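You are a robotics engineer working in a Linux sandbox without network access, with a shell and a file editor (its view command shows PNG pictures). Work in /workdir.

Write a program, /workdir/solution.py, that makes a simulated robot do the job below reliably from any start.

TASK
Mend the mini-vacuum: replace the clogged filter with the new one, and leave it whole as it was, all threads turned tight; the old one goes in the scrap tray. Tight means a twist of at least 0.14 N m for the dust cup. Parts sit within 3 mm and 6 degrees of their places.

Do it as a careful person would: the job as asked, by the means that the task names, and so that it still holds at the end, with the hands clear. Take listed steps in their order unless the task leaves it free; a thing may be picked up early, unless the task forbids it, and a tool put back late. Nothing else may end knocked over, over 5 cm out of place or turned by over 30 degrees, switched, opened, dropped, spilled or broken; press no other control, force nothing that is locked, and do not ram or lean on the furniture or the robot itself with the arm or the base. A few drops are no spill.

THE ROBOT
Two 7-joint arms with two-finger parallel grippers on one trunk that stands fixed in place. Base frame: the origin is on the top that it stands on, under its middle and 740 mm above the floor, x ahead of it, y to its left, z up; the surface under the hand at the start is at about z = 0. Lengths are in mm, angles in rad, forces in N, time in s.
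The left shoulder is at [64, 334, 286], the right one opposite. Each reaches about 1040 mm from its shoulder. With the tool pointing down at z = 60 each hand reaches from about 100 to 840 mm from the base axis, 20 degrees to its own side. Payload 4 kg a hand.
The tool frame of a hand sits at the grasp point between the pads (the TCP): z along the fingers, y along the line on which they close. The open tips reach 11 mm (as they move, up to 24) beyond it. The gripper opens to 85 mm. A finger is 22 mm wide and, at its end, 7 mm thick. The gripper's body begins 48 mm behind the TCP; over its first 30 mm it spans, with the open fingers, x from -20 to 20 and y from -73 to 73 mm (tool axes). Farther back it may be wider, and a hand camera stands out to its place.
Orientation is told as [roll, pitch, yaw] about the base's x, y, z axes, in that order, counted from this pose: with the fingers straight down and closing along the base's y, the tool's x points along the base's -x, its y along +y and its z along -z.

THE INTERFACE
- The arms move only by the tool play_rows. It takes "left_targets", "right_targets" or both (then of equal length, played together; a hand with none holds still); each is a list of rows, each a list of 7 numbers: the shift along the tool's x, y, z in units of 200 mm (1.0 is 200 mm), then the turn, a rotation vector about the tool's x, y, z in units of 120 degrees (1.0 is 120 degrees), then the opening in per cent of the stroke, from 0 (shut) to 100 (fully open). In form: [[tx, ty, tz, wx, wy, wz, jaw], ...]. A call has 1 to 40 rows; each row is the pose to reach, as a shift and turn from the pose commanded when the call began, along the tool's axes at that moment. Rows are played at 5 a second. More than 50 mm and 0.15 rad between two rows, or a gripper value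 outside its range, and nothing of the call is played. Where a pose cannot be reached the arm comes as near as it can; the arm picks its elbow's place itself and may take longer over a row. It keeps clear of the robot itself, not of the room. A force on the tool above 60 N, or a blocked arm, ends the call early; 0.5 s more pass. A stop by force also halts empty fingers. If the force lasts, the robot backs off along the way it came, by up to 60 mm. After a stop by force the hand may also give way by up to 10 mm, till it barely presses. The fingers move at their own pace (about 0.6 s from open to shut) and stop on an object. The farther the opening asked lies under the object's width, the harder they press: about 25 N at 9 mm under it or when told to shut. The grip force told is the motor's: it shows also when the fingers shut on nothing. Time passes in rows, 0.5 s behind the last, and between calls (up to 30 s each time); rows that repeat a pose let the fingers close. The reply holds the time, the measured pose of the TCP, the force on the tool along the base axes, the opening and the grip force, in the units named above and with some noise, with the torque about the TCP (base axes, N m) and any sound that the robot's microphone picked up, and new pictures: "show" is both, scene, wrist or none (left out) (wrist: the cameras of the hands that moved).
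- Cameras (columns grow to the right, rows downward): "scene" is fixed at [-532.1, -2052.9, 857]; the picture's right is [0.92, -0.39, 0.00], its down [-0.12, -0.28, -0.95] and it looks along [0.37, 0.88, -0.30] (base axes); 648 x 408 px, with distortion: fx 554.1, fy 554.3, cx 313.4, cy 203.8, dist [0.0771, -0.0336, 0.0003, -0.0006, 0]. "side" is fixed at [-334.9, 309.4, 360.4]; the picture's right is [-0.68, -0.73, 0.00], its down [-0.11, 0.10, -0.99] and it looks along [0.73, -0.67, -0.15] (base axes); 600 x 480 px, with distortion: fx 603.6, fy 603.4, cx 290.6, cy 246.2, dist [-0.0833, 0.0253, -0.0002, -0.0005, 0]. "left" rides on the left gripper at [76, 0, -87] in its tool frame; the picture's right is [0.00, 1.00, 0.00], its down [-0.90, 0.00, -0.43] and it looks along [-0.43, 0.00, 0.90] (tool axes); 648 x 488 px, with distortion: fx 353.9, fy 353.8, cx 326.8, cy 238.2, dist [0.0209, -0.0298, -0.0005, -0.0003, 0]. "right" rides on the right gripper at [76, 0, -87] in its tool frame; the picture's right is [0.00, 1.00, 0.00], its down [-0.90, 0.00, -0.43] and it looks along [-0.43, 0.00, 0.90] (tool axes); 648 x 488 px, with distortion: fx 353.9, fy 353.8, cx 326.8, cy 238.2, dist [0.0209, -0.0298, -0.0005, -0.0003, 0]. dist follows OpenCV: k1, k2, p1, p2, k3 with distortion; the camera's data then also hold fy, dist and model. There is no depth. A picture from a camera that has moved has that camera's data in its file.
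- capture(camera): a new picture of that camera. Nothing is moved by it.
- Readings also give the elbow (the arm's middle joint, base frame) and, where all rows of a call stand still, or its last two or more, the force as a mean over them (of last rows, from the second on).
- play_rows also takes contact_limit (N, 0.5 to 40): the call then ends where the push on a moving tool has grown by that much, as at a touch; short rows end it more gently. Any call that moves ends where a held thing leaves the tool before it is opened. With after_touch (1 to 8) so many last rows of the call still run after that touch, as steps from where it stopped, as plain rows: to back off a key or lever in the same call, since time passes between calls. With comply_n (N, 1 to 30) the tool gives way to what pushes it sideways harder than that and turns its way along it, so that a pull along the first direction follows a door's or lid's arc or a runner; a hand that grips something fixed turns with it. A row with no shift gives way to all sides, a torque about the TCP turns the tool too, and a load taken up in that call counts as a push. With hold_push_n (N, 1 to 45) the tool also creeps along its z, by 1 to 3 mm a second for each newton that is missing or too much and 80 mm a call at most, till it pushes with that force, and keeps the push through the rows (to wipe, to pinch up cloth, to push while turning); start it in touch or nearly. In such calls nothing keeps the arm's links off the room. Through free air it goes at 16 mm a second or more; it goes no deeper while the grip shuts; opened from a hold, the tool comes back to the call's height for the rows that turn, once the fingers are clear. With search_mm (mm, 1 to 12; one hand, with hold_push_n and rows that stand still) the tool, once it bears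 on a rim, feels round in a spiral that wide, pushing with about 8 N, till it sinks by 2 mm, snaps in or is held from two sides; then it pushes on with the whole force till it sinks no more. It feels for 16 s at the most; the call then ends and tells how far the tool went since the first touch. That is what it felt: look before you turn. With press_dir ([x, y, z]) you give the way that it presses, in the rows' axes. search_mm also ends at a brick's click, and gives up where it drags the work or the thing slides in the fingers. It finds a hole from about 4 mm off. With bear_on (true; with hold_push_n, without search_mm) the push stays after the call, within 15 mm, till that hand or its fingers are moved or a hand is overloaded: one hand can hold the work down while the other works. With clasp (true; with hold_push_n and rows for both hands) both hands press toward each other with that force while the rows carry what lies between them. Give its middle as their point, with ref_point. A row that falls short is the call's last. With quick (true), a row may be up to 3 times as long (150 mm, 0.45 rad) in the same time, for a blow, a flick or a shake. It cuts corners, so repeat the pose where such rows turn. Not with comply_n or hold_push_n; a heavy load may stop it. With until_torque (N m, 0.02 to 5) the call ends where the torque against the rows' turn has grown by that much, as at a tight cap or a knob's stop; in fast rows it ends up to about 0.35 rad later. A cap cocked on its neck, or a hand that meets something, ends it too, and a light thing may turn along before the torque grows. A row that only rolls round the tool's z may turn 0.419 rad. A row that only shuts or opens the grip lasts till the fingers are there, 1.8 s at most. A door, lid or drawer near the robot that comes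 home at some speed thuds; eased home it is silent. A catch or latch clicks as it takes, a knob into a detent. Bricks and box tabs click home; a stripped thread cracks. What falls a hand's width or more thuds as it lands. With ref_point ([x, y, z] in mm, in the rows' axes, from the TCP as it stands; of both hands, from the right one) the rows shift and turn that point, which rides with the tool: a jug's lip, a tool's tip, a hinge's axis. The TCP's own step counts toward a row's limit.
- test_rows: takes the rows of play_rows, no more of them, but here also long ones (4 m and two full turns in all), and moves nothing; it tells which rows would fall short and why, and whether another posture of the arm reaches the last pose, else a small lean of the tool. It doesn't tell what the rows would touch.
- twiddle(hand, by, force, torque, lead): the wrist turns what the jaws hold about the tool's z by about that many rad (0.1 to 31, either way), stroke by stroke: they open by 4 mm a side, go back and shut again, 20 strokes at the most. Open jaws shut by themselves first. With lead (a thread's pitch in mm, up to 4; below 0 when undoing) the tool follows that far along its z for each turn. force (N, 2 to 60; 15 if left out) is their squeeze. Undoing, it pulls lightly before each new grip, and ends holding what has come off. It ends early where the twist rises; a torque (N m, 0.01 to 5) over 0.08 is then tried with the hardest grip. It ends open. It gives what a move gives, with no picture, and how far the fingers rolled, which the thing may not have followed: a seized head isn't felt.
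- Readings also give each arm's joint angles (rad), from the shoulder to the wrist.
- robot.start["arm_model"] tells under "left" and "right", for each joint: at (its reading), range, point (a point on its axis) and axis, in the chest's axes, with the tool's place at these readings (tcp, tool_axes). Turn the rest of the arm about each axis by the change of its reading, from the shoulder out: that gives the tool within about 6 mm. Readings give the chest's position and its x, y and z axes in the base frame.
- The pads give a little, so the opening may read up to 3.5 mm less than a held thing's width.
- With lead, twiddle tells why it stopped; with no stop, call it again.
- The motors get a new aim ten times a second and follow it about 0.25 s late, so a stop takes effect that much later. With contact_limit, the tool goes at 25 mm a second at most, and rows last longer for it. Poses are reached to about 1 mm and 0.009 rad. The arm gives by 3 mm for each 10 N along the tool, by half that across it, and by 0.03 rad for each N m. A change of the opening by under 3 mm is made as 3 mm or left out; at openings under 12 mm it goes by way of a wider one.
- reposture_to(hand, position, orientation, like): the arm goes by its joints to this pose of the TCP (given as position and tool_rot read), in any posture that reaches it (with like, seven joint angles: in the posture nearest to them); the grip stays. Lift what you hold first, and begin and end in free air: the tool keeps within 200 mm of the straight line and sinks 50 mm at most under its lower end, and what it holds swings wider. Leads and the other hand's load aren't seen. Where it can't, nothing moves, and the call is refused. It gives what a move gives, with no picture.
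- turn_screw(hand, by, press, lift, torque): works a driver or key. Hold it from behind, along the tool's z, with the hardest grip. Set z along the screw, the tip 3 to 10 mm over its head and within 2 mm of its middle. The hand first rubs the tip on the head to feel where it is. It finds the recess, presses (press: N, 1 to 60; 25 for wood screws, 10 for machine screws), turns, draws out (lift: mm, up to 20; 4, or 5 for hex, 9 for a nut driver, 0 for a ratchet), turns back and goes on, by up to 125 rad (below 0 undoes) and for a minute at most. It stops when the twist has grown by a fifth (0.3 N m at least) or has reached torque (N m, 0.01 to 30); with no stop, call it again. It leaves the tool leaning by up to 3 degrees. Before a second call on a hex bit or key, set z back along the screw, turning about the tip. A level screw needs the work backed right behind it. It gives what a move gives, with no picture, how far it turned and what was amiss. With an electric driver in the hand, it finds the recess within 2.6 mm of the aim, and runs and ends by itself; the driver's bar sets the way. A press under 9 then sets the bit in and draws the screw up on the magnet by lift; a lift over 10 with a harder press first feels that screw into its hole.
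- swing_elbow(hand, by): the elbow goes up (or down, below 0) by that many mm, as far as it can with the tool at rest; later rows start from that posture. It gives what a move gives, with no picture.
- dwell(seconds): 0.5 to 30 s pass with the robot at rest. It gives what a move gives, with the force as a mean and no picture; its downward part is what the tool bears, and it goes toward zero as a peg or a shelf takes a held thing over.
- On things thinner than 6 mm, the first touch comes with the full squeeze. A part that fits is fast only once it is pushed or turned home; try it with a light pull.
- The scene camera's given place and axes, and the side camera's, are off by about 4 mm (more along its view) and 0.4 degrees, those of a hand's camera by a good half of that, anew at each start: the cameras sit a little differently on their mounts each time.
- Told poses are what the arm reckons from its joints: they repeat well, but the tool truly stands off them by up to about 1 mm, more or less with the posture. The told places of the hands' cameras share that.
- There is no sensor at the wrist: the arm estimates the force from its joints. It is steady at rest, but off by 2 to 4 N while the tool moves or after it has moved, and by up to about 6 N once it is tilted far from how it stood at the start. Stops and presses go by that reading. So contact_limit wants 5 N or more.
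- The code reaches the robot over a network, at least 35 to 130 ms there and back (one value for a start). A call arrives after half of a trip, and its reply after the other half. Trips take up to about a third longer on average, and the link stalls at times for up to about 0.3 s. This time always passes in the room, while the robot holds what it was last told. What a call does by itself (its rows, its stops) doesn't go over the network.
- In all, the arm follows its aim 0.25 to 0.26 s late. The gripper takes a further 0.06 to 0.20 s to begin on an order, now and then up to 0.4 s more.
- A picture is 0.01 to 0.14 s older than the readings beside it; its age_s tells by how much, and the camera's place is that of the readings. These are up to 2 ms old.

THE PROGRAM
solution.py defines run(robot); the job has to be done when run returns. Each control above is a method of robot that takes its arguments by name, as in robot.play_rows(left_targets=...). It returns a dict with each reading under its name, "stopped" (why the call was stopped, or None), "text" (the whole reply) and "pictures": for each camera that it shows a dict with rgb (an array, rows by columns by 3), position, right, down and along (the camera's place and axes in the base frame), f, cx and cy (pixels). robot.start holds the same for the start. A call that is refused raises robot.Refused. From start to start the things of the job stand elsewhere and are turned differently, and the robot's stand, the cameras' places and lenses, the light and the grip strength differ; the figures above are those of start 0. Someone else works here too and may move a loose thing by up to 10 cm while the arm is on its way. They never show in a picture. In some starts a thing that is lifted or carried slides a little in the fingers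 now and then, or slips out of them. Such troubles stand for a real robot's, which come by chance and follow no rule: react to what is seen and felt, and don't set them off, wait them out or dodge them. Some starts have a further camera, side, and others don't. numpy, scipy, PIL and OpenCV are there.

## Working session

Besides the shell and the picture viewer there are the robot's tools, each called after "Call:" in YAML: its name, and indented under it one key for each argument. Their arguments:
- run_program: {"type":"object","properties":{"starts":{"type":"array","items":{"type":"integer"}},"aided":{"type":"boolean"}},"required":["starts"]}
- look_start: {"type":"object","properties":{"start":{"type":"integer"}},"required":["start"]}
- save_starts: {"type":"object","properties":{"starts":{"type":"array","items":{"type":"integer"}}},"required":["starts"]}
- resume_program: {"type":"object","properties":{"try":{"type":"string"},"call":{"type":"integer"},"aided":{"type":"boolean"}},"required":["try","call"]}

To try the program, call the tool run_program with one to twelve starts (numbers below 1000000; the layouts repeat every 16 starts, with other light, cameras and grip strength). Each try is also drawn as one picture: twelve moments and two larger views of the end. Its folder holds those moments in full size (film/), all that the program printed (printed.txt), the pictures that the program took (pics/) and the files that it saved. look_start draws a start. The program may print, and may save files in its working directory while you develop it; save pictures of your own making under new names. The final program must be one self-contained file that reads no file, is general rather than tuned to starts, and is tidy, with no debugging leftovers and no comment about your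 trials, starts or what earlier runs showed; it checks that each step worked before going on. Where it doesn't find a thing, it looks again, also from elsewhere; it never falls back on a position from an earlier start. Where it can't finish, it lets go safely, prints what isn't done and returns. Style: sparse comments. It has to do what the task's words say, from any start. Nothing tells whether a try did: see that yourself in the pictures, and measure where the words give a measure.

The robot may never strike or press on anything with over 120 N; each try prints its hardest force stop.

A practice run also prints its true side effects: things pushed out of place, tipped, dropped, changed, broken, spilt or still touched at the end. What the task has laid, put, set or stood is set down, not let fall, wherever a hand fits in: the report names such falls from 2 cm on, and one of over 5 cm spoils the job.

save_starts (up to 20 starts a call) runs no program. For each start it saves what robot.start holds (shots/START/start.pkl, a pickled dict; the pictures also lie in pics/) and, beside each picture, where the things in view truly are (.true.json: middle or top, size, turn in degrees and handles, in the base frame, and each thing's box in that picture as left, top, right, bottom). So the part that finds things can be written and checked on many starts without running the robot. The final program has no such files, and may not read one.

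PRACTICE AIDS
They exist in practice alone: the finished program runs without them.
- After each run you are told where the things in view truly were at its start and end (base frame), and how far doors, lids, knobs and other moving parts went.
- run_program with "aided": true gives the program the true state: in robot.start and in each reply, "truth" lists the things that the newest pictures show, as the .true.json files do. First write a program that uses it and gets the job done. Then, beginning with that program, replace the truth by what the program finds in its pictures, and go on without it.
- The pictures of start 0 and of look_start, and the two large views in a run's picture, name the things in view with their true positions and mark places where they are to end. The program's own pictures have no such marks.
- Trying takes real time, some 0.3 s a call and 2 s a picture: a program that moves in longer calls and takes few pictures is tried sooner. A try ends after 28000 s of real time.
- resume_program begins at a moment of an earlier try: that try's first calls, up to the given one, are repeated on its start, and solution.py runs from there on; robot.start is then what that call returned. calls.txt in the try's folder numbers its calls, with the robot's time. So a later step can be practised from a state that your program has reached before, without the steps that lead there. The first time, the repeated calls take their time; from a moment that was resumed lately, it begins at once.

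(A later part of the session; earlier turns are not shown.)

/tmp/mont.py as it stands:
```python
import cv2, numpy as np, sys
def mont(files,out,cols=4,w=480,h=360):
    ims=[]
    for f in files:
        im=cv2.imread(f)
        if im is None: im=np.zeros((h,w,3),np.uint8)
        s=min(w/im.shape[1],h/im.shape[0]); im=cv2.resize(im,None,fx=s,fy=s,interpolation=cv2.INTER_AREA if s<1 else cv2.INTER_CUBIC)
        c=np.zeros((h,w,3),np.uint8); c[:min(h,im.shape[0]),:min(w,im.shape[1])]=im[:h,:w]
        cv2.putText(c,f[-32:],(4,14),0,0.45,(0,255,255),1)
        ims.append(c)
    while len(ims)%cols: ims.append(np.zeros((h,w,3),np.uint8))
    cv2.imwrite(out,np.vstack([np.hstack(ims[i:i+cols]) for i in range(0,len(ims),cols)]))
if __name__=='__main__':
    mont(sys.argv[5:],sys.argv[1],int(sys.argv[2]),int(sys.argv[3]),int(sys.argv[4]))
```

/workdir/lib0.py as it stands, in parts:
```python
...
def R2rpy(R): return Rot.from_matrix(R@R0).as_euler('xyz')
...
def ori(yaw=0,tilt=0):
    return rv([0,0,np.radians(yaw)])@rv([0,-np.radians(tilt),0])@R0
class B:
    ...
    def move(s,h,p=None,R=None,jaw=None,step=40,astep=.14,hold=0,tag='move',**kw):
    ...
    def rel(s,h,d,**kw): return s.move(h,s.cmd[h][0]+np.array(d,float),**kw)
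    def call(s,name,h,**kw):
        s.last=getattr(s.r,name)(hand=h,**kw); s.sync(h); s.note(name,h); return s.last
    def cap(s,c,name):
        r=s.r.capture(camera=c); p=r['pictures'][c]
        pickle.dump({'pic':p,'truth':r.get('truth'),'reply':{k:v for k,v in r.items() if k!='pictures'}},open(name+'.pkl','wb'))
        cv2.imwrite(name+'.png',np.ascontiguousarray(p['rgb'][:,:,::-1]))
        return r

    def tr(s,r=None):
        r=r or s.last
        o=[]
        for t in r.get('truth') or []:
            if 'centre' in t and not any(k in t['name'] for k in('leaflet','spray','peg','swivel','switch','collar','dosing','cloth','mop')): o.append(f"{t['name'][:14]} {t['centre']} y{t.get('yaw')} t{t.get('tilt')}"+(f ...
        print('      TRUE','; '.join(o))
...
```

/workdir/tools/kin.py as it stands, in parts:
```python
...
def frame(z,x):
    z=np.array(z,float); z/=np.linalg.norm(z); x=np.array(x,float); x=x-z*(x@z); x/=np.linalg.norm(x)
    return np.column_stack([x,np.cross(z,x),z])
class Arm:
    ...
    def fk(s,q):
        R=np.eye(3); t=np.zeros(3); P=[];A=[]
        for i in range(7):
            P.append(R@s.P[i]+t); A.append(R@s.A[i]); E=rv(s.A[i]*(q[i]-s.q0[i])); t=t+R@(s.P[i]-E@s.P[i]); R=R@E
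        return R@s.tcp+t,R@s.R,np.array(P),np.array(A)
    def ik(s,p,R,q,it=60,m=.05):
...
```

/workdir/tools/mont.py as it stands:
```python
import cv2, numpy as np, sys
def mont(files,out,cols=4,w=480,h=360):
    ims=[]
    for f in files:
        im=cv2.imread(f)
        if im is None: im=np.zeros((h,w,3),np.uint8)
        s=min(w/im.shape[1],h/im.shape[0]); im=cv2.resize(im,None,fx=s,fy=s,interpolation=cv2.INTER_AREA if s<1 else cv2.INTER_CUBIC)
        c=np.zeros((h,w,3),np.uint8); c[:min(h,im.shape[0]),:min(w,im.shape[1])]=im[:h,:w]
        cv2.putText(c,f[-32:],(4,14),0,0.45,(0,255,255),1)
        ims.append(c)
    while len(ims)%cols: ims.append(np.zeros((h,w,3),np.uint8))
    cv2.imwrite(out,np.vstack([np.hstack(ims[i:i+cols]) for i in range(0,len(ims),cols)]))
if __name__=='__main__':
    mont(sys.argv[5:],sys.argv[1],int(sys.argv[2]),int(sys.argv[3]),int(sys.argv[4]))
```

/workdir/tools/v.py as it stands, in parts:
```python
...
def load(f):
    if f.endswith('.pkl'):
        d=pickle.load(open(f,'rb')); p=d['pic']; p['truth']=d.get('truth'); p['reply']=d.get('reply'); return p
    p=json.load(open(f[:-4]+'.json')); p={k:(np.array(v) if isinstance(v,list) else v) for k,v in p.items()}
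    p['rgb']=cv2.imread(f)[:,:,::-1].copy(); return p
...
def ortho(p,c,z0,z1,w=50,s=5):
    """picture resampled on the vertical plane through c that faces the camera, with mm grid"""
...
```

Call:
resume_program:
  try: "003_start0"
  call: 9
  aided: true

```text
start 0: the program ran to its end; ended at 26 s after 9 calls; force stops 0; side effects: none; picture: runs/007_start0/film.png
truly, at the start (base frame, mm): vacuum motor unit middle [230.0, -200.0, 69.0], turned -90.0 degrees; new filter middle [144.0, -363.0, 30.0], turned -21.0 degrees; dust cup middle [230.0, -200.0, 168.0], turned -90.0 degrees; crevice nozzle middle [230.0, -200.0, 227.0], turned -90.0 degrees; scrap top [274.0, -344.0, 4.0], turned -104.0 degrees; light switch rocker middle [685.0, -650.0, 453.0], turned to 7.0 degrees (shut -7.0, open 7.0); mophead leaflet middle [339.0, -660.0, 133.0], turned -90.0 degrees; green spray head middle [385.0, 9.0, 56.0], turned -90.0 degrees; blue spray head middle [310.0, 9.0, 56.0], turned -90.0 degrees; scrap tray middle [274.0, -344.0, 15.0], turned -104.0 degrees; yellow spray head middle [235.0, 9.0, 56.0], turned -90.0 degrees; vacuum leaflet middle [563.0, -239.0, 133.0], turned -90.0 degrees; peg board middle [310.0, 5.0, 26.0], turned -90.0 degrees; swivel post middle [120.0, -450.0, 28.0], turned 0.0 degrees
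truly, at the end (base frame, mm): vacuum motor unit middle [230.0, -200.0, 69.0], turned -90.0 degrees; new filter middle [144.0, -363.0, 30.0], turned -21.0 degrees; dust cup middle [230.0, -200.0, 168.0], turned -90.0 degrees; crevice nozzle middle [230.0, -200.0, 227.0], turned -90.0 degrees; scrap top [274.0, -344.0, 4.0], turned -104.0 degrees; blue spray head middle [310.0, 9.0, 56.0], turned -90.0 degrees; green spray head middle [385.0, 9.0, 56.0], turned -90.0 degrees; yellow spray head middle [235.0, 9.0, 56.0], turned -90.0 degrees; peg board middle [310.0, 5.0, 26.0], turned -90.0 degrees; scrap tray middle [274.0, -344.0, 15.0], turned -104.0 degrees; dosing cup middle [155.0, -5.0, 28.0], turned -90.0 degrees; yellow screw collar middle [155.0, 140.0, 18.0], turned -90.0 degrees; blue screw collar middle [155.0, 210.0, 18.0], turned -90.0 degrees; sprayer leaflet middle [569.0, 250.0, 133.0], turned -90.0 degrees; swivel post middle [120.0, -450.0, 28.0], turned 0.0 degrees; vacuum leaflet middle [563.0, -239.0, 133.0], turned -90.0 degrees
truly, parts that move: light switch rocker turns from -7 (shut) to 7 (open) degrees: 7 at the start, 7 to 7 on the way, 7 at the end
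[move] t=16.0 p=[229.6, -199.6, 269.6] r=[0.0, 0.004, 1.574] F=[0.6, 1.5, 1.6] T=[-0.38, 0.2, -0.14] o=56.0 ff=0.1 q7=-1.96
[move] t=17.6 p=[329.4, 61.1, 290.1] r=[-3.131, 1.285, -1.918] F=[-2.1, -0.7, 0.5] T=[0.27, 0.49, 0.59] o=85.2 ff=0.0 q7=2.602
[move] t=20.6 p=[230.4, -199.6, 269.9] r=[0.002, -0.005, 2.796] F=[1.4, 2.1, -0.4] T=[-0.37, 0.16, 0.04] o=56.4 ff=0.0 q7=-0.827
[move] t=24.2 p=[229.7, -199.9, 270.2] r=[-0.002, 0.0, -1.918] F=[1.3, 0.7, -0.1] T=[-0.25, 0.35, 0.04] o=56.4 ff=0.0 q7=0.663
[move] t=26.2 p=[229.8, -199.9, 270.2] r=[-0.002, 0.0, -1.92] F=[1.3, 0.7, -0.1] T=[-0.24, 0.36, 0.04] o=85.2 ff=0.1 q7=0.661
```

```bash
cd /workdir && python3 - <<'E'
import sys; sys.path.insert(0,'tools')
from v import *
ims=[ortho(load(f'runs/007_start0/{f}.pkl'),(230,-200),230,560,s=2.5,w=130) for f in ['h1','h2','h3']]
cv2.imwrite('view/z.png',np.hstack(ims))
E
```

```text
(no output)
```

View /workdir/view/z.png

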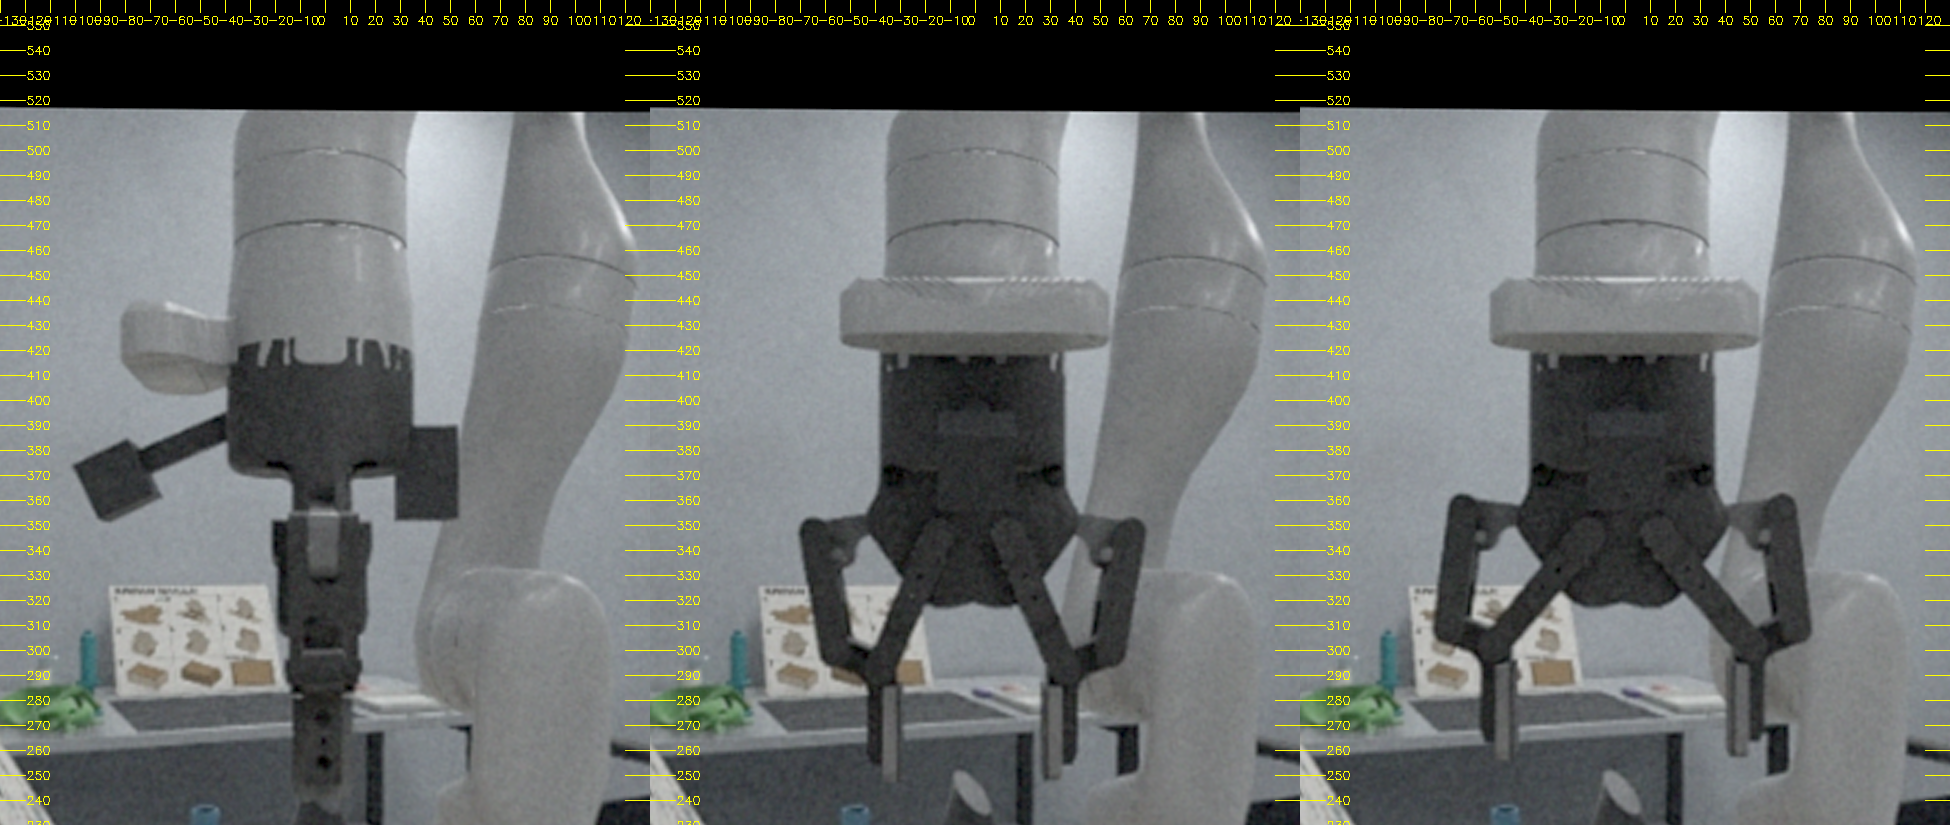

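```bash
cd /workdir
cat > /tmp/a.py <<'E'
import sys; sys.path.insert(0,'tools')
from kin import *
np.set_printoptions(precision=2,suppress=True,linewidth=160)
st=pickle.load(open('shots/0/start.pkl','rb')); L=Arm(st,'left')
t=np.radians(12); a=np.radians(-110); d=np.array([np.cos(a)*np.cos(t),np.sin(a)*np.cos(t),-np.sin(t)]); R=frame(d,[0,0,1])
G=np.array([230,-200,102.])
q=L.ik(G,R,[0.65,1.11,-0.15,1.98,1.36,-1.22,0]); print(q)
q1=L.ik(G-90*d+[0,0,120],R,q); print(q1,G-90*d+[0,0,120])
for k in np.linspace(0,1,11):
    p,Q,P,A=L.fk(L.q0+(q1-L.q0)*k); print(p.round(),Q[:,2],P[3].round(),P[5].round())
E
python3 /tmp/a.py
```

```text
[ 0.61  1.1  -0.16  2.06  1.22 -1.23  0.07]
[ 0.4   0.7  -0.12  2.2   1.5  -1.26 -0.24] [ 260.11 -117.28  240.71]
[376. -20. 447.] [-0.  0. -1.] [175. 206. 671.] [376. -20. 756.]
[467. -24. 399.] [ 0.21 -0.   -0.98] [188. 204. 666.] [403. -23. 702.]
[549. -22. 363.] [ 0.4  -0.01 -0.92] [202. 202. 661.] [425. -19. 646.]
[613. -24. 335.] [ 0.56 -0.05 -0.83] [215. 202. 655.] [440.  -8. 591.]
[652. -38. 308.] [ 0.66 -0.15 -0.74] [229. 202. 650.] [449.   8. 537.]
[661. -64. 278.] [ 0.68 -0.3  -0.67] [243. 204. 643.] [451.  29. 486.]
[634. -97. 244.] [ 0.61 -0.49 -0.62] [257. 207. 637.] [445.  53. 438.]
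[ 572. -127.  213.] [ 0.45 -0.67 -0.59] [270. 211. 630.] [433.  80. 395.]
[ 479. -145.  194.] [ 0.21 -0.82 -0.53] [284. 216. 623.] [415. 109. 358.]
[ 369. -143.  200.] [-0.07 -0.91 -0.41] [297. 222. 616.] [392. 138. 328.]
[ 260. -117.  241.] [-0.33 -0.92 -0.21] [311. 229. 609.] [364. 167. 305.]
```

```bash
cd /workdir && cat >> /tmp/a.py <<'E'
print()
W=[L.q0,np.array([0.8,0.05,0,1.6,0.5,0.8,1.5]),np.array([0.7,0.05,0,1.8,1.2,-0.2,0.5]),np.array([0.5,0.4,-0.1,2.1,1.5,-1.1,-0.2])]
for a,b in zip(W,W[1:]):
  for k in np.linspace(0,1,5):
    p,Q,P,A=L.fk(a+(b-a)*k); print(p.round(),Q[:,2],P[3].round(),P[5].round())
E
python3 /tmp/a.py | tail -15
cat tools/kin.py | sed -n '/^class Arm/,$p' > /tmp/arm.txt; cat /tmp/arm.txt >> lib0.py
cat > ex.py <<'E'
def run(robot):
    b=B(robot); L=Arm(robot.start,'left')
    V=np.array([230,-200,0.])
    t=np.radians(12); a=np.radians(-110)
    d=np.array([np.cos(a)*np.cos(t),np.sin(a)*np.cos(t),-np.sin(t)])
    R=frame(d,[0,0,1])
    G=V+[0,0,102]
    for q in [[0.8,0.05,0,1.6,0.5,0.8,1.5],[0.7,0.05,0,1.8,1.2,-0.2,0.5],[0.5,0.4,-0.1,2.1,1.5,-1.1,-0.2]]:
        p,Q,_,_=L.fk(np.array(q))
        b.call('reposture_to','left',position=[float(x) for x in p],orientation=[float(x) for x in R2rpy(Q)],like=q)
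        print(b.last['left_joint angles'],b.last['left_elbow'])
    b.move('left',G-80*d+[0,0,100],R)
    b.move('left',G-70*d,R); r=b.cap('left','obs0'); b.tr(r)
    print(b.last['left_joint angles'],b.last['left_elbow'])
    b.move('left',G,R,step=15,hold=2)
    b.move('left',jaw=0,hold=6); r=b.cap('left','obs1'); b.tr(r)
    print(b.last['left_joint angles'],b.last['left_elbow'])
    b.move('right',[300,-300,370])
    b.move('right',[230,-200,330],ori(90,0))
    b.move('right',[230,-200,203],jaw=70,step=20,hold=2)
    b.move('right',jaw=0,hold=6); b.tr(b.cap('left','g0')); b.cap('side','s0'); b.cap('right','r0')
E
cat lib0.py ex.py > solution.py
```

```text
[376. -20. 447.] [-0.  0. -1.] [175. 206. 671.] [376. -20. 756.]
[423.  -8. 440.] [ 0.21 -0.04 -0.98] [153. 234. 685.] [360.   5. 743.]
[465.   6. 444.] [ 0.4  -0.08 -0.91] [129. 262. 695.] [340.  31. 726.]
[495.  17. 455.] [ 0.57 -0.14 -0.81] [105. 291. 702.] [318.  60. 705.]
[507.  20. 470.] [ 0.7  -0.22 -0.68] [ 79. 318. 706.] [292.  89. 681.]
[507.  20. 470.] [ 0.7  -0.22 -0.68] [ 79. 318. 706.] [292.  89. 681.]
[543.  -3. 506.] [ 0.79 -0.32 -0.51] [ 79. 319. 706.] [297.  96. 665.]
[553. -37. 538.] [ 0.81 -0.45 -0.36] [ 79. 319. 706.] [301. 104. 650.]
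[537. -77. 556.] [ 0.75 -0.61 -0.25] [ 79. 320. 706.] [304. 112. 634.]
[ 497. -115.  557.] [ 0.62 -0.76 -0.2 ] [ 80. 320. 706.] [307. 121. 619.]
[ 497. -115.  557.] [ 0.62 -0.76 -0.2 ] [ 80. 320. 706.] [307. 121. 619.]
[ 462. -148.  482.] [ 0.44 -0.86 -0.28] [109. 299. 703.] [327. 116. 568.]
[ 410. -165.  413.] [ 0.22 -0.91 -0.34] [140. 281. 696.] [341. 119. 517.]
[ 348. -164.  361.] [-0.01 -0.94 -0.35] [173. 267. 686.] [350. 126. 469.]
[ 280. -149.  333.] [-0.24 -0.93 -0.29] [206. 256. 674.] [353. 138. 422.]
```

Call:
run_program:
  starts: [0]
  aided: true

```text
start 0: the program ran to its end; ended at 29 s after 16 calls; force stops 0; side effects: sv motor is still touched; sv cup is still touched; picture: runs/008_start0/film.png
truly, at the start (base frame, mm): vacuum motor unit middle [230.0, -200.0, 69.0], turned -90.0 degrees; new filter middle [144.0, -363.0, 30.0], turned -21.0 degrees; dust cup middle [230.0, -200.0, 168.0], turned -90.0 degrees; crevice nozzle middle [230.0, -200.0, 227.0], turned -90.0 degrees; scrap top [274.0, -344.0, 4.0], turned -104.0 degrees; light switch rocker middle [685.0, -650.0, 453.0], turned to 7.0 degrees (shut -7.0, open 7.0); mophead leaflet middle [339.0, -660.0, 133.0], turned -90.0 degrees; green spray head middle [385.0, 9.0, 56.0], turned -90.0 degrees; blue spray head middle [310.0, 9.0, 56.0], turned -90.0 degrees; scrap tray middle [274.0, -344.0, 15.0], turned -104.0 degrees; yellow spray head middle [235.0, 9.0, 56.0], turned -90.0 degrees; vacuum leaflet middle [563.0, -239.0, 133.0], turned -90.0 degrees; peg board middle [310.0, 5.0, 26.0], turned -90.0 degrees; swivel post middle [120.0, -450.0, 28.0], turned 0.0 degrees
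truly, at the end (base frame, mm): vacuum motor unit middle [229.0, -200.0, 69.0], turned -91.0 degrees; new filter middle [144.0, -363.0, 30.0], turned -21.0 degrees; dust cup middle [230.0, -200.0, 168.0], turned -91.0 degrees; crevice nozzle middle [230.0, -200.0, 227.0], turned -91.0 degrees; scrap top [274.0, -344.0, 4.0], turned -104.0 degrees; scrap tray middle [274.0, -344.0, 15.0], turned -104.0 degrees; yellow spray head middle [235.0, 9.0, 56.0], turned -90.0 degrees; dosing cup middle [155.0, -5.0, 28.0], turned -90.0 degrees; blue spray head middle [310.0, 9.0, 56.0], turned -90.0 degrees; peg board middle [310.0, 5.0, 26.0], turned -90.0 degrees; green spray head middle [385.0, 9.0, 56.0], turned -90.0 degrees; swivel post middle [120.0, -450.0, 28.0], turned 0.0 degrees; green screw collar middle [155.0, 70.0, 18.0], turned -90.0 degrees; cloth gripper middle [40.0, -450.0, 8.0], turned -90.0 degrees; vacuum leaflet middle [563.0, -239.0, 133.0], turned -90.0 degrees; yellow screw collar middle [155.0, 140.0, 18.0], turned -90.0 degrees
truly, parts that move: light switch rocker turns from -7 (shut) to 7 (open) degrees: 7 at the start, 7 to 7 on the way, 7 at the end
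85.2 ff=0.0 q7=1.506
[0.824, 0.051, 0.026, 1.599, 0.496, 0.801, 1.506] [78.0, 318.0, 706.2]
[reposture_to] t=7.5 p=[497.5, -114.6, 556.9] r=[-1.372, -0.082, 0.663] F=[0.0, -2.4, -0.4] T=[0.12, 0.06, 0.45] o=85.2 ff=0.1 q7=0.538
[0.681, 0.051, -0.017, 1.803, 1.164, -0.204, 0.538] [79.9, 321.2, 706.0]
[reposture_to] t=10.8 p=[280.8, -149.3, 332.9] r=[-0.979, 1.017, 0.276] F=[0.7, -2.0, 1.2] T=[0.55, 0.3, 0.25] o=85.2 ff=0.1 q7=-0.201
[0.457, 0.4, -0.157, 2.098, 1.506, -1.072, -0.201] [208.9, 263.1, 673.9]
[move] t=12.3 p=[255.6, -126.7, 218.5] r=[0.017, 1.368, 1.234] F=[-3.2, -1.4, 0.9] T=[0.41, 0.26, 0.63] o=85.2 ff=0.1 q7=-0.173
[move] t=13.6 p=[252.2, -135.9, 116.1] r=[0.005, 1.366, 1.222] F=[-1.0, -2.1, 3.0] T=[0.77, 0.23, 0.42] o=85.2 ff=0.0 q7=0.079
      TRUE vacuum motor u [230.0, -200.0, 69.0] y-90.0 t0 [56.0, 56.0, 121.0]; new filter [144.0, -363.0, 30.0] y-21.0 t0 [26.0, 26.0, 60.0]; dust cup [230.0, -200.0, 168.0] y-90.0 t0 [56.0, 56.0, 100.0]; crevice nozzle [230.0, -200.0, 227.0] y-90.0 t0 [32.0, 32.0, 45.0]; scrap tray [274.0, -344.0, 15.0] y-104.0 t0 [120.0, 100.0, 30.0]
[0.449, 1.066, -0.127, 2.136, 1.393, -1.267, 0.079] [394.1, 175.0, 490.1]
[move] t=15.8 p=[228.3, -200.6, 102.0] r=[0.007, 1.366, 1.224] F=[-1.5, -1.0, 0.7] T=[0.37, 0.42, 0.5] o=85.2 ff=0.1 q7=0.084
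[move] t=18.2 p=[228.7, -200.9, 102.1] r=[0.012, 1.367, 1.229] F=[-1.3, -1.6, 0.8] T=[0.33, 0.43, 0.45] o=55.6 ff=24.2 q7=0.082
      TRUE vacuum motor u [229.0, -200.0, 69.0] y-91.0 t0; new filter [144.0, -363.0, 30.0] y-21.0 t0; dust cup [229.0, -200.0, 168.0] y-91.0 t0; crevice nozzle [229.0, -200.0, 227.0] y-91.0 t0; scrap tray [274.0, -344.0, 15.0] y-104.0 t0
[0.572, 1.114, -0.211, 2.058, 1.232, -1.194, 0.082] [380.1, 130.9, 473.0]
[move] t=21.1 p=[300.1, -299.9, 369.8] r=[-0.003, 0.0, -0.002] F=[0.2, 1.5, 0.3] T=[-0.47, -0.08, -0.03] o=85.2 ff=0.1 q7=-3.063
[move] t=24.1 p=[230.3, -199.9, 329.8] r=[-0.004, 0.004, 1.571] F=[-0.5, 0.3, 0.9] T=[-0.14, 0.09, -0.07] o=85.2 ff=0.0 q7=-1.925
[move] t=26.5 p=[229.6, -199.4, 203.0] r=[-0.002, 0.002, 1.571] F=[-0.7, 1.4, 1.3] T=[-0.22, -0.12, -0.1] o=70.0 ff=0.1 q7=-2.094
[move] t=28.9 p=[229.4, -199.6, 203.2] r=[0.0, 0.002, 1.571] F=[-2.7, 0.8, 0.9] T=[-0.04, -0.35, -0.21] o=56.0 ff=24.5 q7=-2.091
      TRUE vacuum motor u [229.0, -200.0, 69.0] y-91.0 t0; new filter [144.0, -363.0, 30.0] y-21.0 t0; dust cup [230.0, -200.0, 168.0] y-91.0 t0; crevice nozzle [230.0, -200.0, 227.0] y-91.0 t0; scrap tray [274.0, -344.0, 15.0] y-104.0 t0
```

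```bash
cd /workdir && python3 tools/mont.py view/z.png 2 800 600 runs/008_start0/{obs0,g0,s0,r0}.png
cat > ex.py <<'E'
def run(robot):
    b=B(robot)
    b.jaw={'left':0,'right':0}
    y=90; z=203.2
    for d in [3,3,4,10,20,30,45,45,45,45]:
        y+=d
        b.move('right',R=ori(y,0),hold=2,tag=f'y{y}')
        if y in(100,130,250,340): b.tr(b.cap('left',f'g{y}'))
E
cat lib0.py ex.py > solution.py
```

```text
(no output)
```

View /workdir/view/z.png

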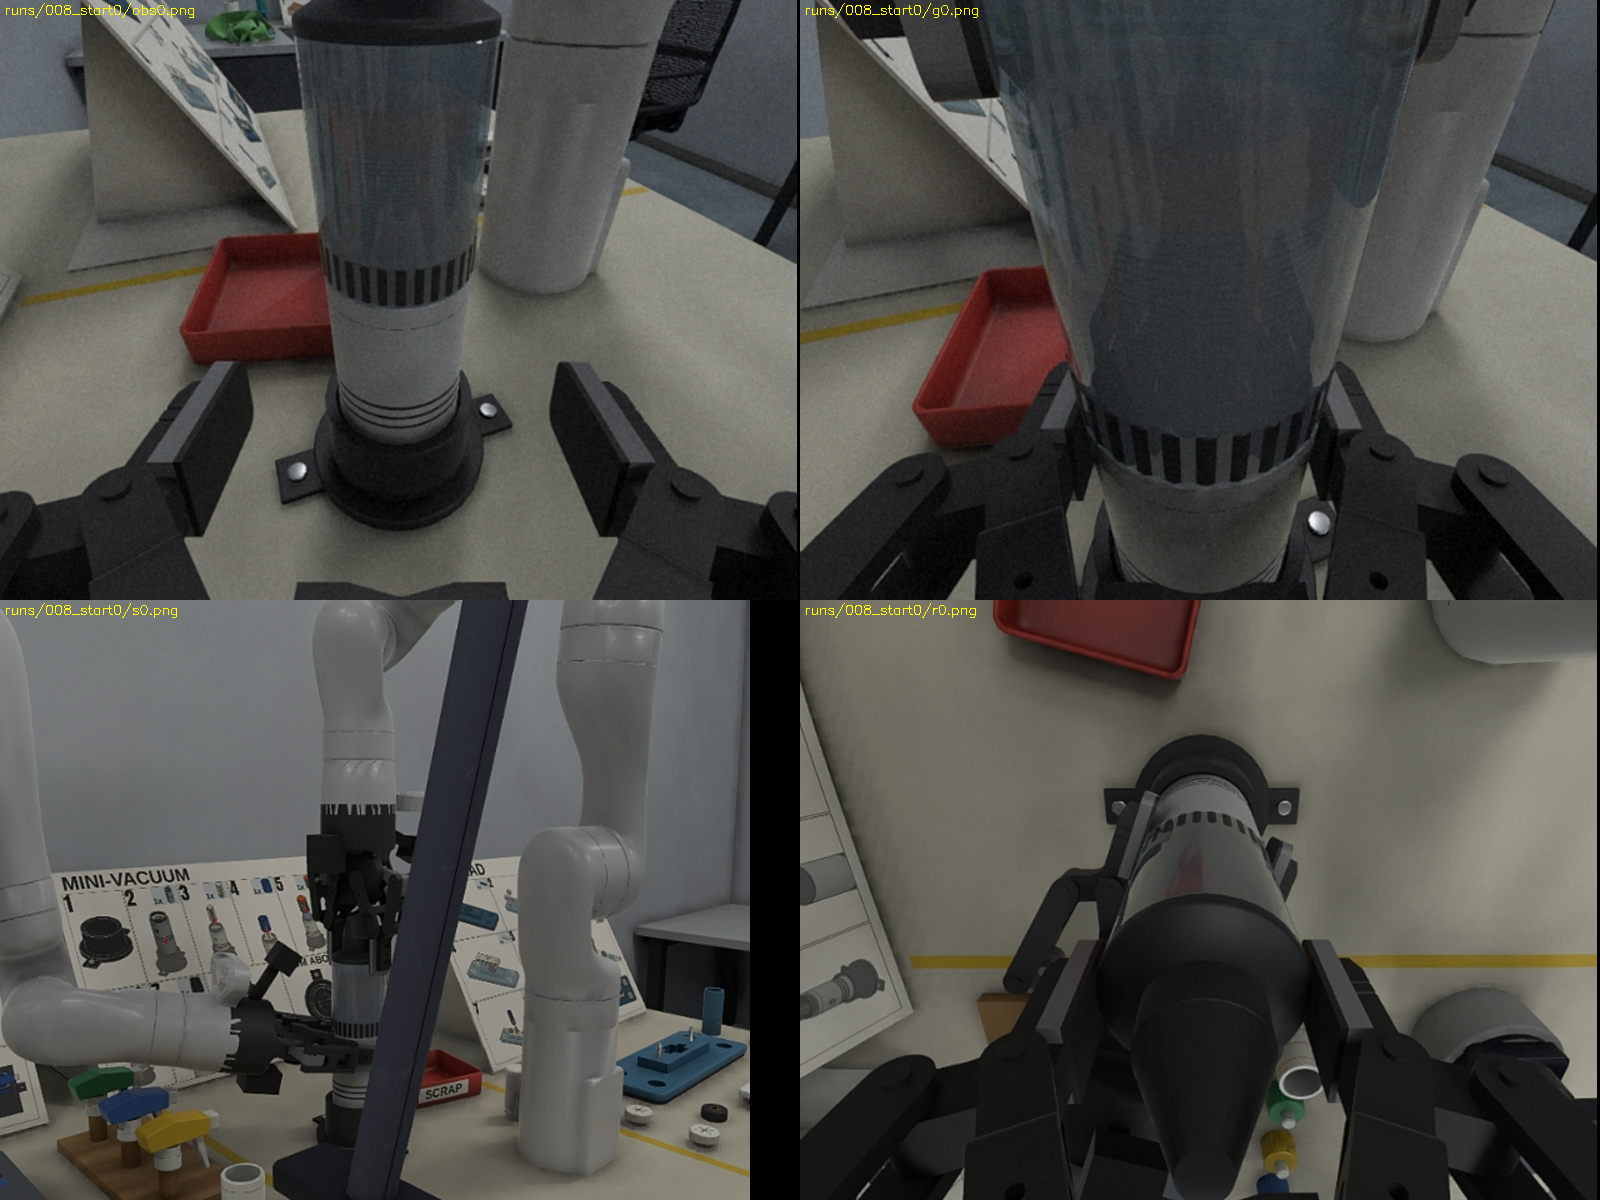

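Call:
resume_program:
  try: "008_start0"
  call: 16
  aided: true

```text
start 0: the program ran to its end; ended at 48 s after 14 calls; force stops 0; side effects: sv motor is still touched; sv cup is still touched; picture: runs/009_start0/film.png
truly, at the start (base frame, mm): vacuum motor unit middle [230.0, -200.0, 69.0], turned -90.0 degrees; new filter middle [144.0, -363.0, 30.0], turned -21.0 degrees; dust cup middle [230.0, -200.0, 168.0], turned -90.0 degrees; crevice nozzle middle [230.0, -200.0, 227.0], turned -90.0 degrees; scrap top [274.0, -344.0, 4.0], turned -104.0 degrees; light switch rocker middle [685.0, -650.0, 453.0], turned to 7.0 degrees (shut -7.0, open 7.0); mophead leaflet middle [339.0, -660.0, 133.0], turned -90.0 degrees; green spray head middle [385.0, 9.0, 56.0], turned -90.0 degrees; blue spray head middle [310.0, 9.0, 56.0], turned -90.0 degrees; scrap tray middle [274.0, -344.0, 15.0], turned -104.0 degrees; yellow spray head middle [235.0, 9.0, 56.0], turned -90.0 degrees; vacuum leaflet middle [563.0, -239.0, 133.0], turned -90.0 degrees; peg board middle [310.0, 5.0, 26.0], turned -90.0 degrees; swivel post middle [120.0, -450.0, 28.0], turned 0.0 degrees
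truly, at the end (base frame, mm): vacuum motor unit middle [229.0, -200.0, 69.0], turned -91.0 degrees; new filter middle [144.0, -363.0, 30.0], turned -21.0 degrees; dust cup middle [230.0, -200.0, 171.0], turned 159.0 degrees; crevice nozzle middle [230.0, -200.0, 230.0], turned 159.0 degrees; scrap top [274.0, -344.0, 4.0], turned -104.0 degrees; scrap tray middle [274.0, -344.0, 15.0], turned -104.0 degrees; yellow spray head middle [235.0, 9.0, 56.0], turned -90.0 degrees; dosing cup middle [155.0, -5.0, 28.0], turned -90.0 degrees; blue spray head middle [310.0, 9.0, 56.0], turned -90.0 degrees; peg board middle [310.0, 5.0, 26.0], turned -90.0 degrees; green spray head middle [385.0, 9.0, 56.0], turned -90.0 degrees; swivel post middle [120.0, -450.0, 28.0], turned 0.0 degrees; cloth gripper middle [40.0, -450.0, 8.0], turned -90.0 degrees; vacuum leaflet middle [563.0, -239.0, 133.0], turned -90.0 degrees; yellow screw collar middle [155.0, 140.0, 18.0], turned -90.0 degrees; cloth gripper middle [-35.0, -450.0, 8.0], turned -90.0 degrees
truly, parts that move: light switch rocker turns from -7 (shut) to 7 (open) degrees: 7 at the start, 7 to 7 on the way, 7 at the end
[y93] t=30.6 p=[229.6, -199.8, 203.0] r=[0.002, 0.0, 1.615] F=[-2.8, 1.2, 1.2] T=[-0.18, -0.27, -0.28] o=56.0 ff=24.9 q7=-2.042
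[y96] t=31.8 p=[229.7, -199.9, 203.1] r=[0.002, -0.002, 1.667] F=[-2.8, 4.8, 0.4] T=[-0.3, 0.06, -0.19] o=56.0 ff=24.9 q7=-1.988
[y100] t=33.0 p=[229.7, -199.9, 203.2] r=[0.002, -0.003, 1.742] F=[-2.2, 2.5, 1.6] T=[-0.42, 0.21, -0.11] o=56.0 ff=25.0 q7=-1.913
      TRUE vacuum motor u [230.0, -200.0, 69.0] y-90.0 t0 [56.0, 56.0, 121.0]; new filter [144.0, -363.0, 30.0] y-21.0 t0 [26.0, 26.0, 60.0]; dust cup [230.0, -200.0, 168.0] y-81.0 t0 [56.0, 56.0, 100.0]; crevice nozzle [230.0, -200.0, 227.0] y-81.0 t0 [32.0, 32.0, 45.0]; scrap tray [274.0, -344.0, 15.0] y-104.0 t0 [120.0, 100.0, 30.0]
[y110] t=34.6 p=[229.4, -199.9, 203.2] r=[0.0, -0.003, 1.918] F=[-4.1, 2.4, 2.5] T=[-0.13, -0.13, -0.14] o=56.0 ff=24.8 q7=-1.742
[y130] t=36.2 p=[229.4, -199.8, 203.5] r=[0.002, -0.005, 2.271] F=[-3.4, 2.9, 0.9] T=[-0.08, 0.0, -0.12] o=56.0 ff=24.6 q7=-1.395
      TRUE vacuum motor u [230.0, -200.0, 69.0] y-91.0 t0; new filter [144.0, -363.0, 30.0] y-21.0 t0; dust cup [230.0, -200.0, 169.0] y-51.0 t0; crevice nozzle [230.0, -200.0, 227.0] y-51.0 t0; scrap tray [274.0, -344.0, 15.0] y-104.0 t0
[y160] t=38.4 p=[229.4, -199.8, 204.2] r=[0.0, -0.005, 2.789] F=[-4.2, 0.3, 3.3] T=[0.07, 0.1, 0.0] o=56.0 ff=25.0 q7=-0.89
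[y205] t=40.6 p=[229.6, -200.3, 204.7] r=[-0.003, -0.005, -2.707] F=[-4.4, 2.1, 3.0] T=[-0.17, 0.04, 0.0] o=56.0 ff=25.2 q7=-0.115
[y250] t=42.8 p=[229.6, -200.0, 204.9] r=[-0.003, -0.002, -1.922] F=[-0.2, 0.1, 6.4] T=[-0.05, 0.36, -0.03] o=56.0 ff=24.8 q7=0.656
      TRUE vacuum motor u [230.0, -200.0, 69.0] y-91.0 t0; new filter [144.0, -363.0, 30.0] y-21.0 t0; dust cup [230.0, -199.0, 170.0] y69.0 t0; crevice nozzle [230.0, -199.0, 229.0] y69.0 t0; scrap tray [274.0, -344.0, 15.0] y-104.0 t0
[y295] t=45.2 p=[229.8, -200.2, 205.3] r=[-0.004, 0.002, -1.133] F=[-2.9, -1.1, 6.5] T=[-0.03, 0.08, -0.28] o=56.0 ff=24.9 q7=1.435
[y340] t=47.6 p=[230.1, -200.1, 205.8] r=[-0.002, 0.002, -0.349] F=[-3.9, -0.6, 10.4] T=[-0.09, 0.0, -0.25] o=56.0 ff=24.8 q7=2.206
      TRUE vacuum motor u [229.0, -200.0, 69.0] y-91.0 t0; new filter [144.0, -363.0, 30.0] y-21.0 t0; dust cup [229.0, -200.0, 171.0] y159.0 t0; crevice nozzle [230.0, -200.0, 230.0] y159.0 t0; scrap tray [274.0, -344.0, 15.0] y-104.0 t0
```

```bash
cd /workdir
cat > ex.py <<'E'
def run(robot):
    b=B(robot)
    b.jaw={'left':0,'right':0}
    for k in range(5):
        r=b.call('twiddle','right',by=-6.0,force=25,lead=-4)
        b.tr(b.cap('left',f'g{k}'))
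        if r['right_opening']<58: break
E
cat lib0.py ex.py > solution.py
```

```text
(no output)
```

Call:
resume_program:
  try: "008_start0"
  call: 16
  aided: true

```text
start 0: the program ran to its end; ended at 89 s after 4 calls; force stops 0; side effects: sv motor is still touched; sv cup is still touched; picture: runs/010_start0/film.png
truly, at the start (base frame, mm): vacuum motor unit middle [230.0, -200.0, 69.0], turned -90.0 degrees; new filter middle [144.0, -363.0, 30.0], turned -21.0 degrees; dust cup middle [230.0, -200.0, 168.0], turned -90.0 degrees; crevice nozzle middle [230.0, -200.0, 227.0], turned -90.0 degrees; scrap top [274.0, -344.0, 4.0], turned -104.0 degrees; light switch rocker middle [685.0, -650.0, 453.0], turned to 7.0 degrees (shut -7.0, open 7.0); mophead leaflet middle [339.0, -660.0, 133.0], turned -90.0 degrees; green spray head middle [385.0, 9.0, 56.0], turned -90.0 degrees; blue spray head middle [310.0, 9.0, 56.0], turned -90.0 degrees; scrap tray middle [274.0, -344.0, 15.0], turned -104.0 degrees; yellow spray head middle [235.0, 9.0, 56.0], turned -90.0 degrees; vacuum leaflet middle [563.0, -239.0, 133.0], turned -90.0 degrees; peg board middle [310.0, 5.0, 26.0], turned -90.0 degrees; swivel post middle [120.0, -450.0, 28.0], turned 0.0 degrees
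truly, at the end (base frame, mm): vacuum motor unit middle [229.0, -200.0, 69.0], turned -91.0 degrees; new filter middle [144.0, -363.0, 30.0], turned -21.0 degrees; dust cup middle [229.0, -200.0, 179.0], turned -166.0 degrees; crevice nozzle middle [229.0, -200.0, 238.0], turned -166.0 degrees; scrap top [274.0, -344.0, 4.0], turned -104.0 degrees; scrap tray middle [274.0, -344.0, 15.0], turned -104.0 degrees; yellow spray head middle [235.0, 9.0, 56.0], turned -90.0 degrees; dosing cup middle [155.0, -5.0, 28.0], turned -90.0 degrees; blue spray head middle [310.0, 9.0, 56.0], turned -90.0 degrees; peg board middle [310.0, 5.0, 26.0], turned -90.0 degrees; green spray head middle [385.0, 9.0, 56.0], turned -90.0 degrees; swivel post middle [120.0, -450.0, 28.0], turned 0.0 degrees; green screw collar middle [155.0, 70.0, 18.0], turned -90.0 degrees; cloth gripper middle [40.0, -450.0, 8.0], turned -90.0 degrees; vacuum leaflet middle [563.0, -239.0, 133.0], turned -90.0 degrees; yellow screw collar middle [155.0, 140.0, 18.0], turned -90.0 degrees
truly, parts that move: light switch rocker turns from -7 (shut) to 7 (open) degrees: 7 at the start, 7 to 7 on the way, 7 at the end
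[twiddle] t=64.0 p=[228.8, -200.0, 207.2] r=[0.0, -0.005, -1.874] F=[0.1, -0.3, 0.9] T=[-0.09, 0.05, -0.06] o=70.4 ff=0.0 q7=0.681
       ['fingers rolled: -6.004', 'strokes: 4']
      TRUE vacuum motor u [229.0, -200.0, 69.0] y-91.0 t0 [56.0, 56.0, 121.0]; new filter [144.0, -363.0, 30.0] y-21.0 t0 [26.0, 26.0, 60.0]; dust cup [229.0, -200.0, 172.0] y-107.0 t0 [56.0, 56.0, 100.0]; crevice nozzle [229.0, -200.0, 231.0] y-107.0 t0 [32.0, 32.0, 45.0]; scrap tray [274.0, -344.0, 15.0] y-104.0 t0 [120.0, 100.0, 30.0]
[twiddle] t=88.5 p=[228.6, -199.8, 214.9] r=[0.0, -0.002, 0.223] F=[0.2, 0.6, -0.4] T=[-0.16, 0.08, -0.19] o=56.0 ff=24.8 q7=2.752
       ['fingers rolled: -5.236', 'strokes: 3', 'stopped: it has come off its thread and is still held']
      TRUE vacuum motor u [229.0, -200.0, 69.0] y-91.0 t0; new filter [144.0, -363.0, 30.0] y-21.0 t0; dust cup [229.0, -200.0, 179.0] y-166.0 t0; crevice nozzle [229.0, -200.0, 238.0] y-166.0 t0; scrap tray [274.0, -344.0, 15.0] y-104.0 t0
```

```bash
cd /workdir && cat > ex.py <<'E'
def run(robot):
    b=B(robot)
    b.jaw={'left':0,'right':0}
    b.rel('right',[0,0,20],step=5,hold=2); b.tr(b.cap('left','l0'))
    b.rel('right',[0,0,70],step=15,hold=2); b.tr(b.cap('left','l1'))
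    b.move('right',[400,-280,305],ori(0,0))
    b.move('right',[400,-280,100],step=30); b.cap('right','r0')
    b.move('right',[400,-280,80],step=2,contact_limit=5); b.tr(b.cap('right','r1'))
    b.move('right',jaw=85,hold=4)
    b.rel('right',[0,0,200]); b.tr(b.cap('right','r2'))
    b.move('right',[230,-200,285],ori(70,0))
    b.move('right',[230,-200,230]); b.tr(b.cap('right','r3'))
E
cat lib0.py ex.py > solution.py
```

```text
(no output)
```

Call:
resume_program:
  try: "010_start0"
  call: 20
  aided: true

```text
start 0: the program ran to its end; ended at 107 s after 15 calls; force stops 0; side effects: sv motor is still touched; picture: runs/011_start0/film.png
truly, at the start (base frame, mm): vacuum motor unit middle [230.0, -200.0, 69.0], turned -90.0 degrees; new filter middle [144.0, -363.0, 30.0], turned -21.0 degrees; dust cup middle [230.0, -200.0, 168.0], turned -90.0 degrees; crevice nozzle middle [230.0, -200.0, 227.0], turned -90.0 degrees; scrap top [274.0, -344.0, 4.0], turned -104.0 degrees; light switch rocker middle [685.0, -650.0, 453.0], turned to 7.0 degrees (shut -7.0, open 7.0); mophead leaflet middle [339.0, -660.0, 133.0], turned -90.0 degrees; green spray head middle [385.0, 9.0, 56.0], turned -90.0 degrees; blue spray head middle [310.0, 9.0, 56.0], turned -90.0 degrees; scrap tray middle [274.0, -344.0, 15.0], turned -104.0 degrees; yellow spray head middle [235.0, 9.0, 56.0], turned -90.0 degrees; vacuum leaflet middle [563.0, -239.0, 133.0], turned -90.0 degrees; peg board middle [310.0, 5.0, 26.0], turned -90.0 degrees; swivel post middle [120.0, -450.0, 28.0], turned 0.0 degrees
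truly, at the end (base frame, mm): vacuum motor unit middle [229.0, -200.0, 69.0], turned -91.0 degrees; new filter middle [144.0, -363.0, 30.0], turned -21.0 degrees; mesh shroud middle [229.0, -200.0, 148.0], turned -91.0 degrees; dust cup middle [401.0, -280.0, 50.0], turned -179.0 degrees; crevice nozzle middle [401.0, -280.0, 109.0], turned -179.0 degrees; scrap top [274.0, -344.0, 4.0], turned -104.0 degrees; scrap tray middle [274.0, -344.0, 15.0], turned -104.0 degrees; yellow spray head middle [235.0, 9.0, 56.0], turned -90.0 degrees; dosing cup middle [155.0, -5.0, 28.0], turned -90.0 degrees; blue spray head middle [310.0, 9.0, 56.0], turned -90.0 degrees; peg board middle [310.0, 5.0, 26.0], turned -90.0 degrees; green spray head middle [385.0, 9.0, 56.0], turned -90.0 degrees; swivel post middle [120.0, -450.0, 28.0], turned 0.0 degrees; green screw collar middle [155.0, 70.0, 18.0], turned -90.0 degrees; cloth gripper middle [40.0, -450.0, 8.0], turned -90.0 degrees; vacuum leaflet middle [563.0, -239.0, 133.0], turned -90.0 degrees
truly, parts that move: light switch rocker turns from -7 (shut) to 7 (open) degrees: 7 at the start, 7 to 7 on the way, 7 at the end
00.0] y-166.0 t0 [56.0, 56.0, 100.0]; crevice nozzle [229.0, -199.0, 259.0] y-166.0 t0 [32.0, 32.0, 45.0]; scrap tray [274.0, -344.0, 15.0] y-104.0 t0 [120.0, 100.0, 30.0]
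[move] t=92.5 p=[228.5, -200.1, 305.7] r=[0.0, -0.002, 0.223] F=[0.3, 2.2, -1.4] T=[-0.35, 0.11, -0.08] o=56.0 ff=25.0 q7=2.784
      TRUE vacuum motor u [229.0, -200.0, 69.0] y-91.0 t0; new filter [144.0, -363.0, 30.0] y-21.0 t0; mesh shroud [229.0, -200.0, 148.0] y-91.0 t0; dust cup [228.0, -200.0, 270.0] y-166.0 t0; crevice nozzle [229.0, -200.0, 329.0] y-166.0 t0; scrap tray [274.0, -344.0, 15.0] y-104.0 t0
[move] t=94.3 p=[401.2, -280.1, 306.5] r=[0.002, 0.0, 0.004] F=[1.2, 0.4, 0.1] T=[-0.21, 0.2, -0.12] o=56.0 ff=24.3 q7=3.019
[move] t=96.3 p=[400.7, -279.1, 100.9] r=[0.0, -0.002, 0.004] F=[1.6, 1.5, 0.4] T=[-0.26, 0.33, -0.15] o=56.0 ff=24.6 q7=2.908
[move] t=99.1 p=[400.9, -279.6, 85.5] r=[0.0, 0.0, 0.005] F=[-1.8, 1.9, 1.5] T=[-0.43, 0.0, -0.16] o=56.0 ff=24.5 q7=2.758
       ["stopped in row 10 (right hand): the force on the tool changed by as much as was asked; the commanded pose now lies on the row's line, as far along as the tool got"]
      TRUE vacuum motor u [229.0, -200.0, 69.0] y-91.0 t0; new filter [144.0, -363.0, 30.0] y-21.0 t0; mesh shroud [229.0, -200.0, 148.0] y-91.0 t0; dust cup [401.0, -280.0, 50.0] y-179.0 t0; crevice nozzle [401.0, -279.0, 109.0] y-179.0 t0; scrap tray [274.0, -344.0, 15.0] y-104.0 t0
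[move] t=101.3 p=[400.9, -279.6, 85.5] r=[0.0, 0.0, 0.005] F=[-1.2, 2.3, 0.6] T=[-0.46, -0.05, -0.15] o=85.2 ff=0.1 q7=2.758
[move] t=102.9 p=[400.7, -279.3, 286.1] r=[0.0, -0.005, 0.005] F=[0.9, 2.2, 0.8] T=[-0.44, 0.17, -0.06] o=85.2 ff=0.1 q7=2.937
      TRUE vacuum motor u [229.0, -200.0, 69.0] y-91.0 t0; new filter [144.0, -363.0, 30.0] y-21.0 t0; mesh shroud [229.0, -200.0, 148.0] y-91.0 t0; dust cup [401.0, -280.0, 50.0] y-179.0 t0; crevice nozzle [401.0, -280.0, 109.0] y-179.0 t0; scrap tray [274.0, -344.0, 15.0] y-104.0 t0
[move] t=106.1 p=[229.2, -199.2, 284.5] r=[-0.004, -0.004, 1.222] F=[0.9, 0.7, 1.5] T=[-0.13, 0.24, 0.02] o=85.2 ff=0.1 q7=2.948
[move] t=107.1 p=[229.1, -199.3, 229.4] r=[0.0, 0.0, 1.22] F=[-0.8, 1.0, 0.5] T=[-0.24, -0.14, -0.06] o=85.2 ff=0.1 q7=2.726
      TRUE vacuum motor u [229.0, -200.0, 69.0] y-91.0 t0; new filter [144.0, -363.0, 30.0] y-21.0 t0; mesh shroud [229.0, -200.0, 148.0] y-91.0 t0; dust cup [401.0, -280.0, 50.0] y-179.0 t0; crevice nozzle [401.0, -280.0, 109.0] y-179.0 t0; scrap tray [274.0, -344.0, 15.0] y-104.0 t0
```

```bash
cd /workdir && python3 tools/mont.py view/z.png 2 900 678 runs/011_start0/{l0,l1,r2,r3}.png; grep -o "mesh shroud[^;]*" runs/011_start0/printed.txt | head -1
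cat > tools/tr.py <<'E'
import sys,pickle
for f in sys.argv[1:]:
    for t in pickle.load(open(f,'rb'))['truth']:
        if any(k in t['name'] for k in('filter','shroud','sleeve','foam','dust','nozzle','motor')): print(t)
E
python3 tools/tr.py runs/011_start0/r3.pkl
```

```text
mesh shroud [229.0, -200.0, 148.0] y-91.0 t0 [43.0, 43.0, 60.0]
{'name': 'vacuum motor unit', 'centre': [229.0, -200.0, 69.0], 'size': [56.0, 56.0, 121.0], 'yaw': -91.0, 'tilt': 0, 'foot_top_z': [8.0, 129.0]}
{'name': 'new filter', 'centre': [144.0, -363.0, 30.0], 'size': [26.0, 26.0, 60.0], 'yaw': -21.0, 'tilt': 0, 'foot_top_z': [0.0, 60.0]}
{'name': 'mesh shroud', 'centre': [229.0, -200.0, 148.0], 'size': [43.0, 43.0, 60.0], 'yaw': -91.0, 'tilt': 0, 'foot_top_z': [118.0, 178.0]}
{'name': 'dust cup', 'centre': [401.0, -280.0, 50.0], 'size': [56.0, 56.0, 100.0], 'yaw': -179.0, 'tilt': 0, 'foot_top_z': [0.0, 100.0]}
{'name': 'crevice nozzle', 'centre': [401.0, -280.0, 109.0], 'size': [32.0, 32.0, 45.0], 'yaw': -179.0, 'tilt': 0, 'foot_top_z': [86.0, 131.0]}
```

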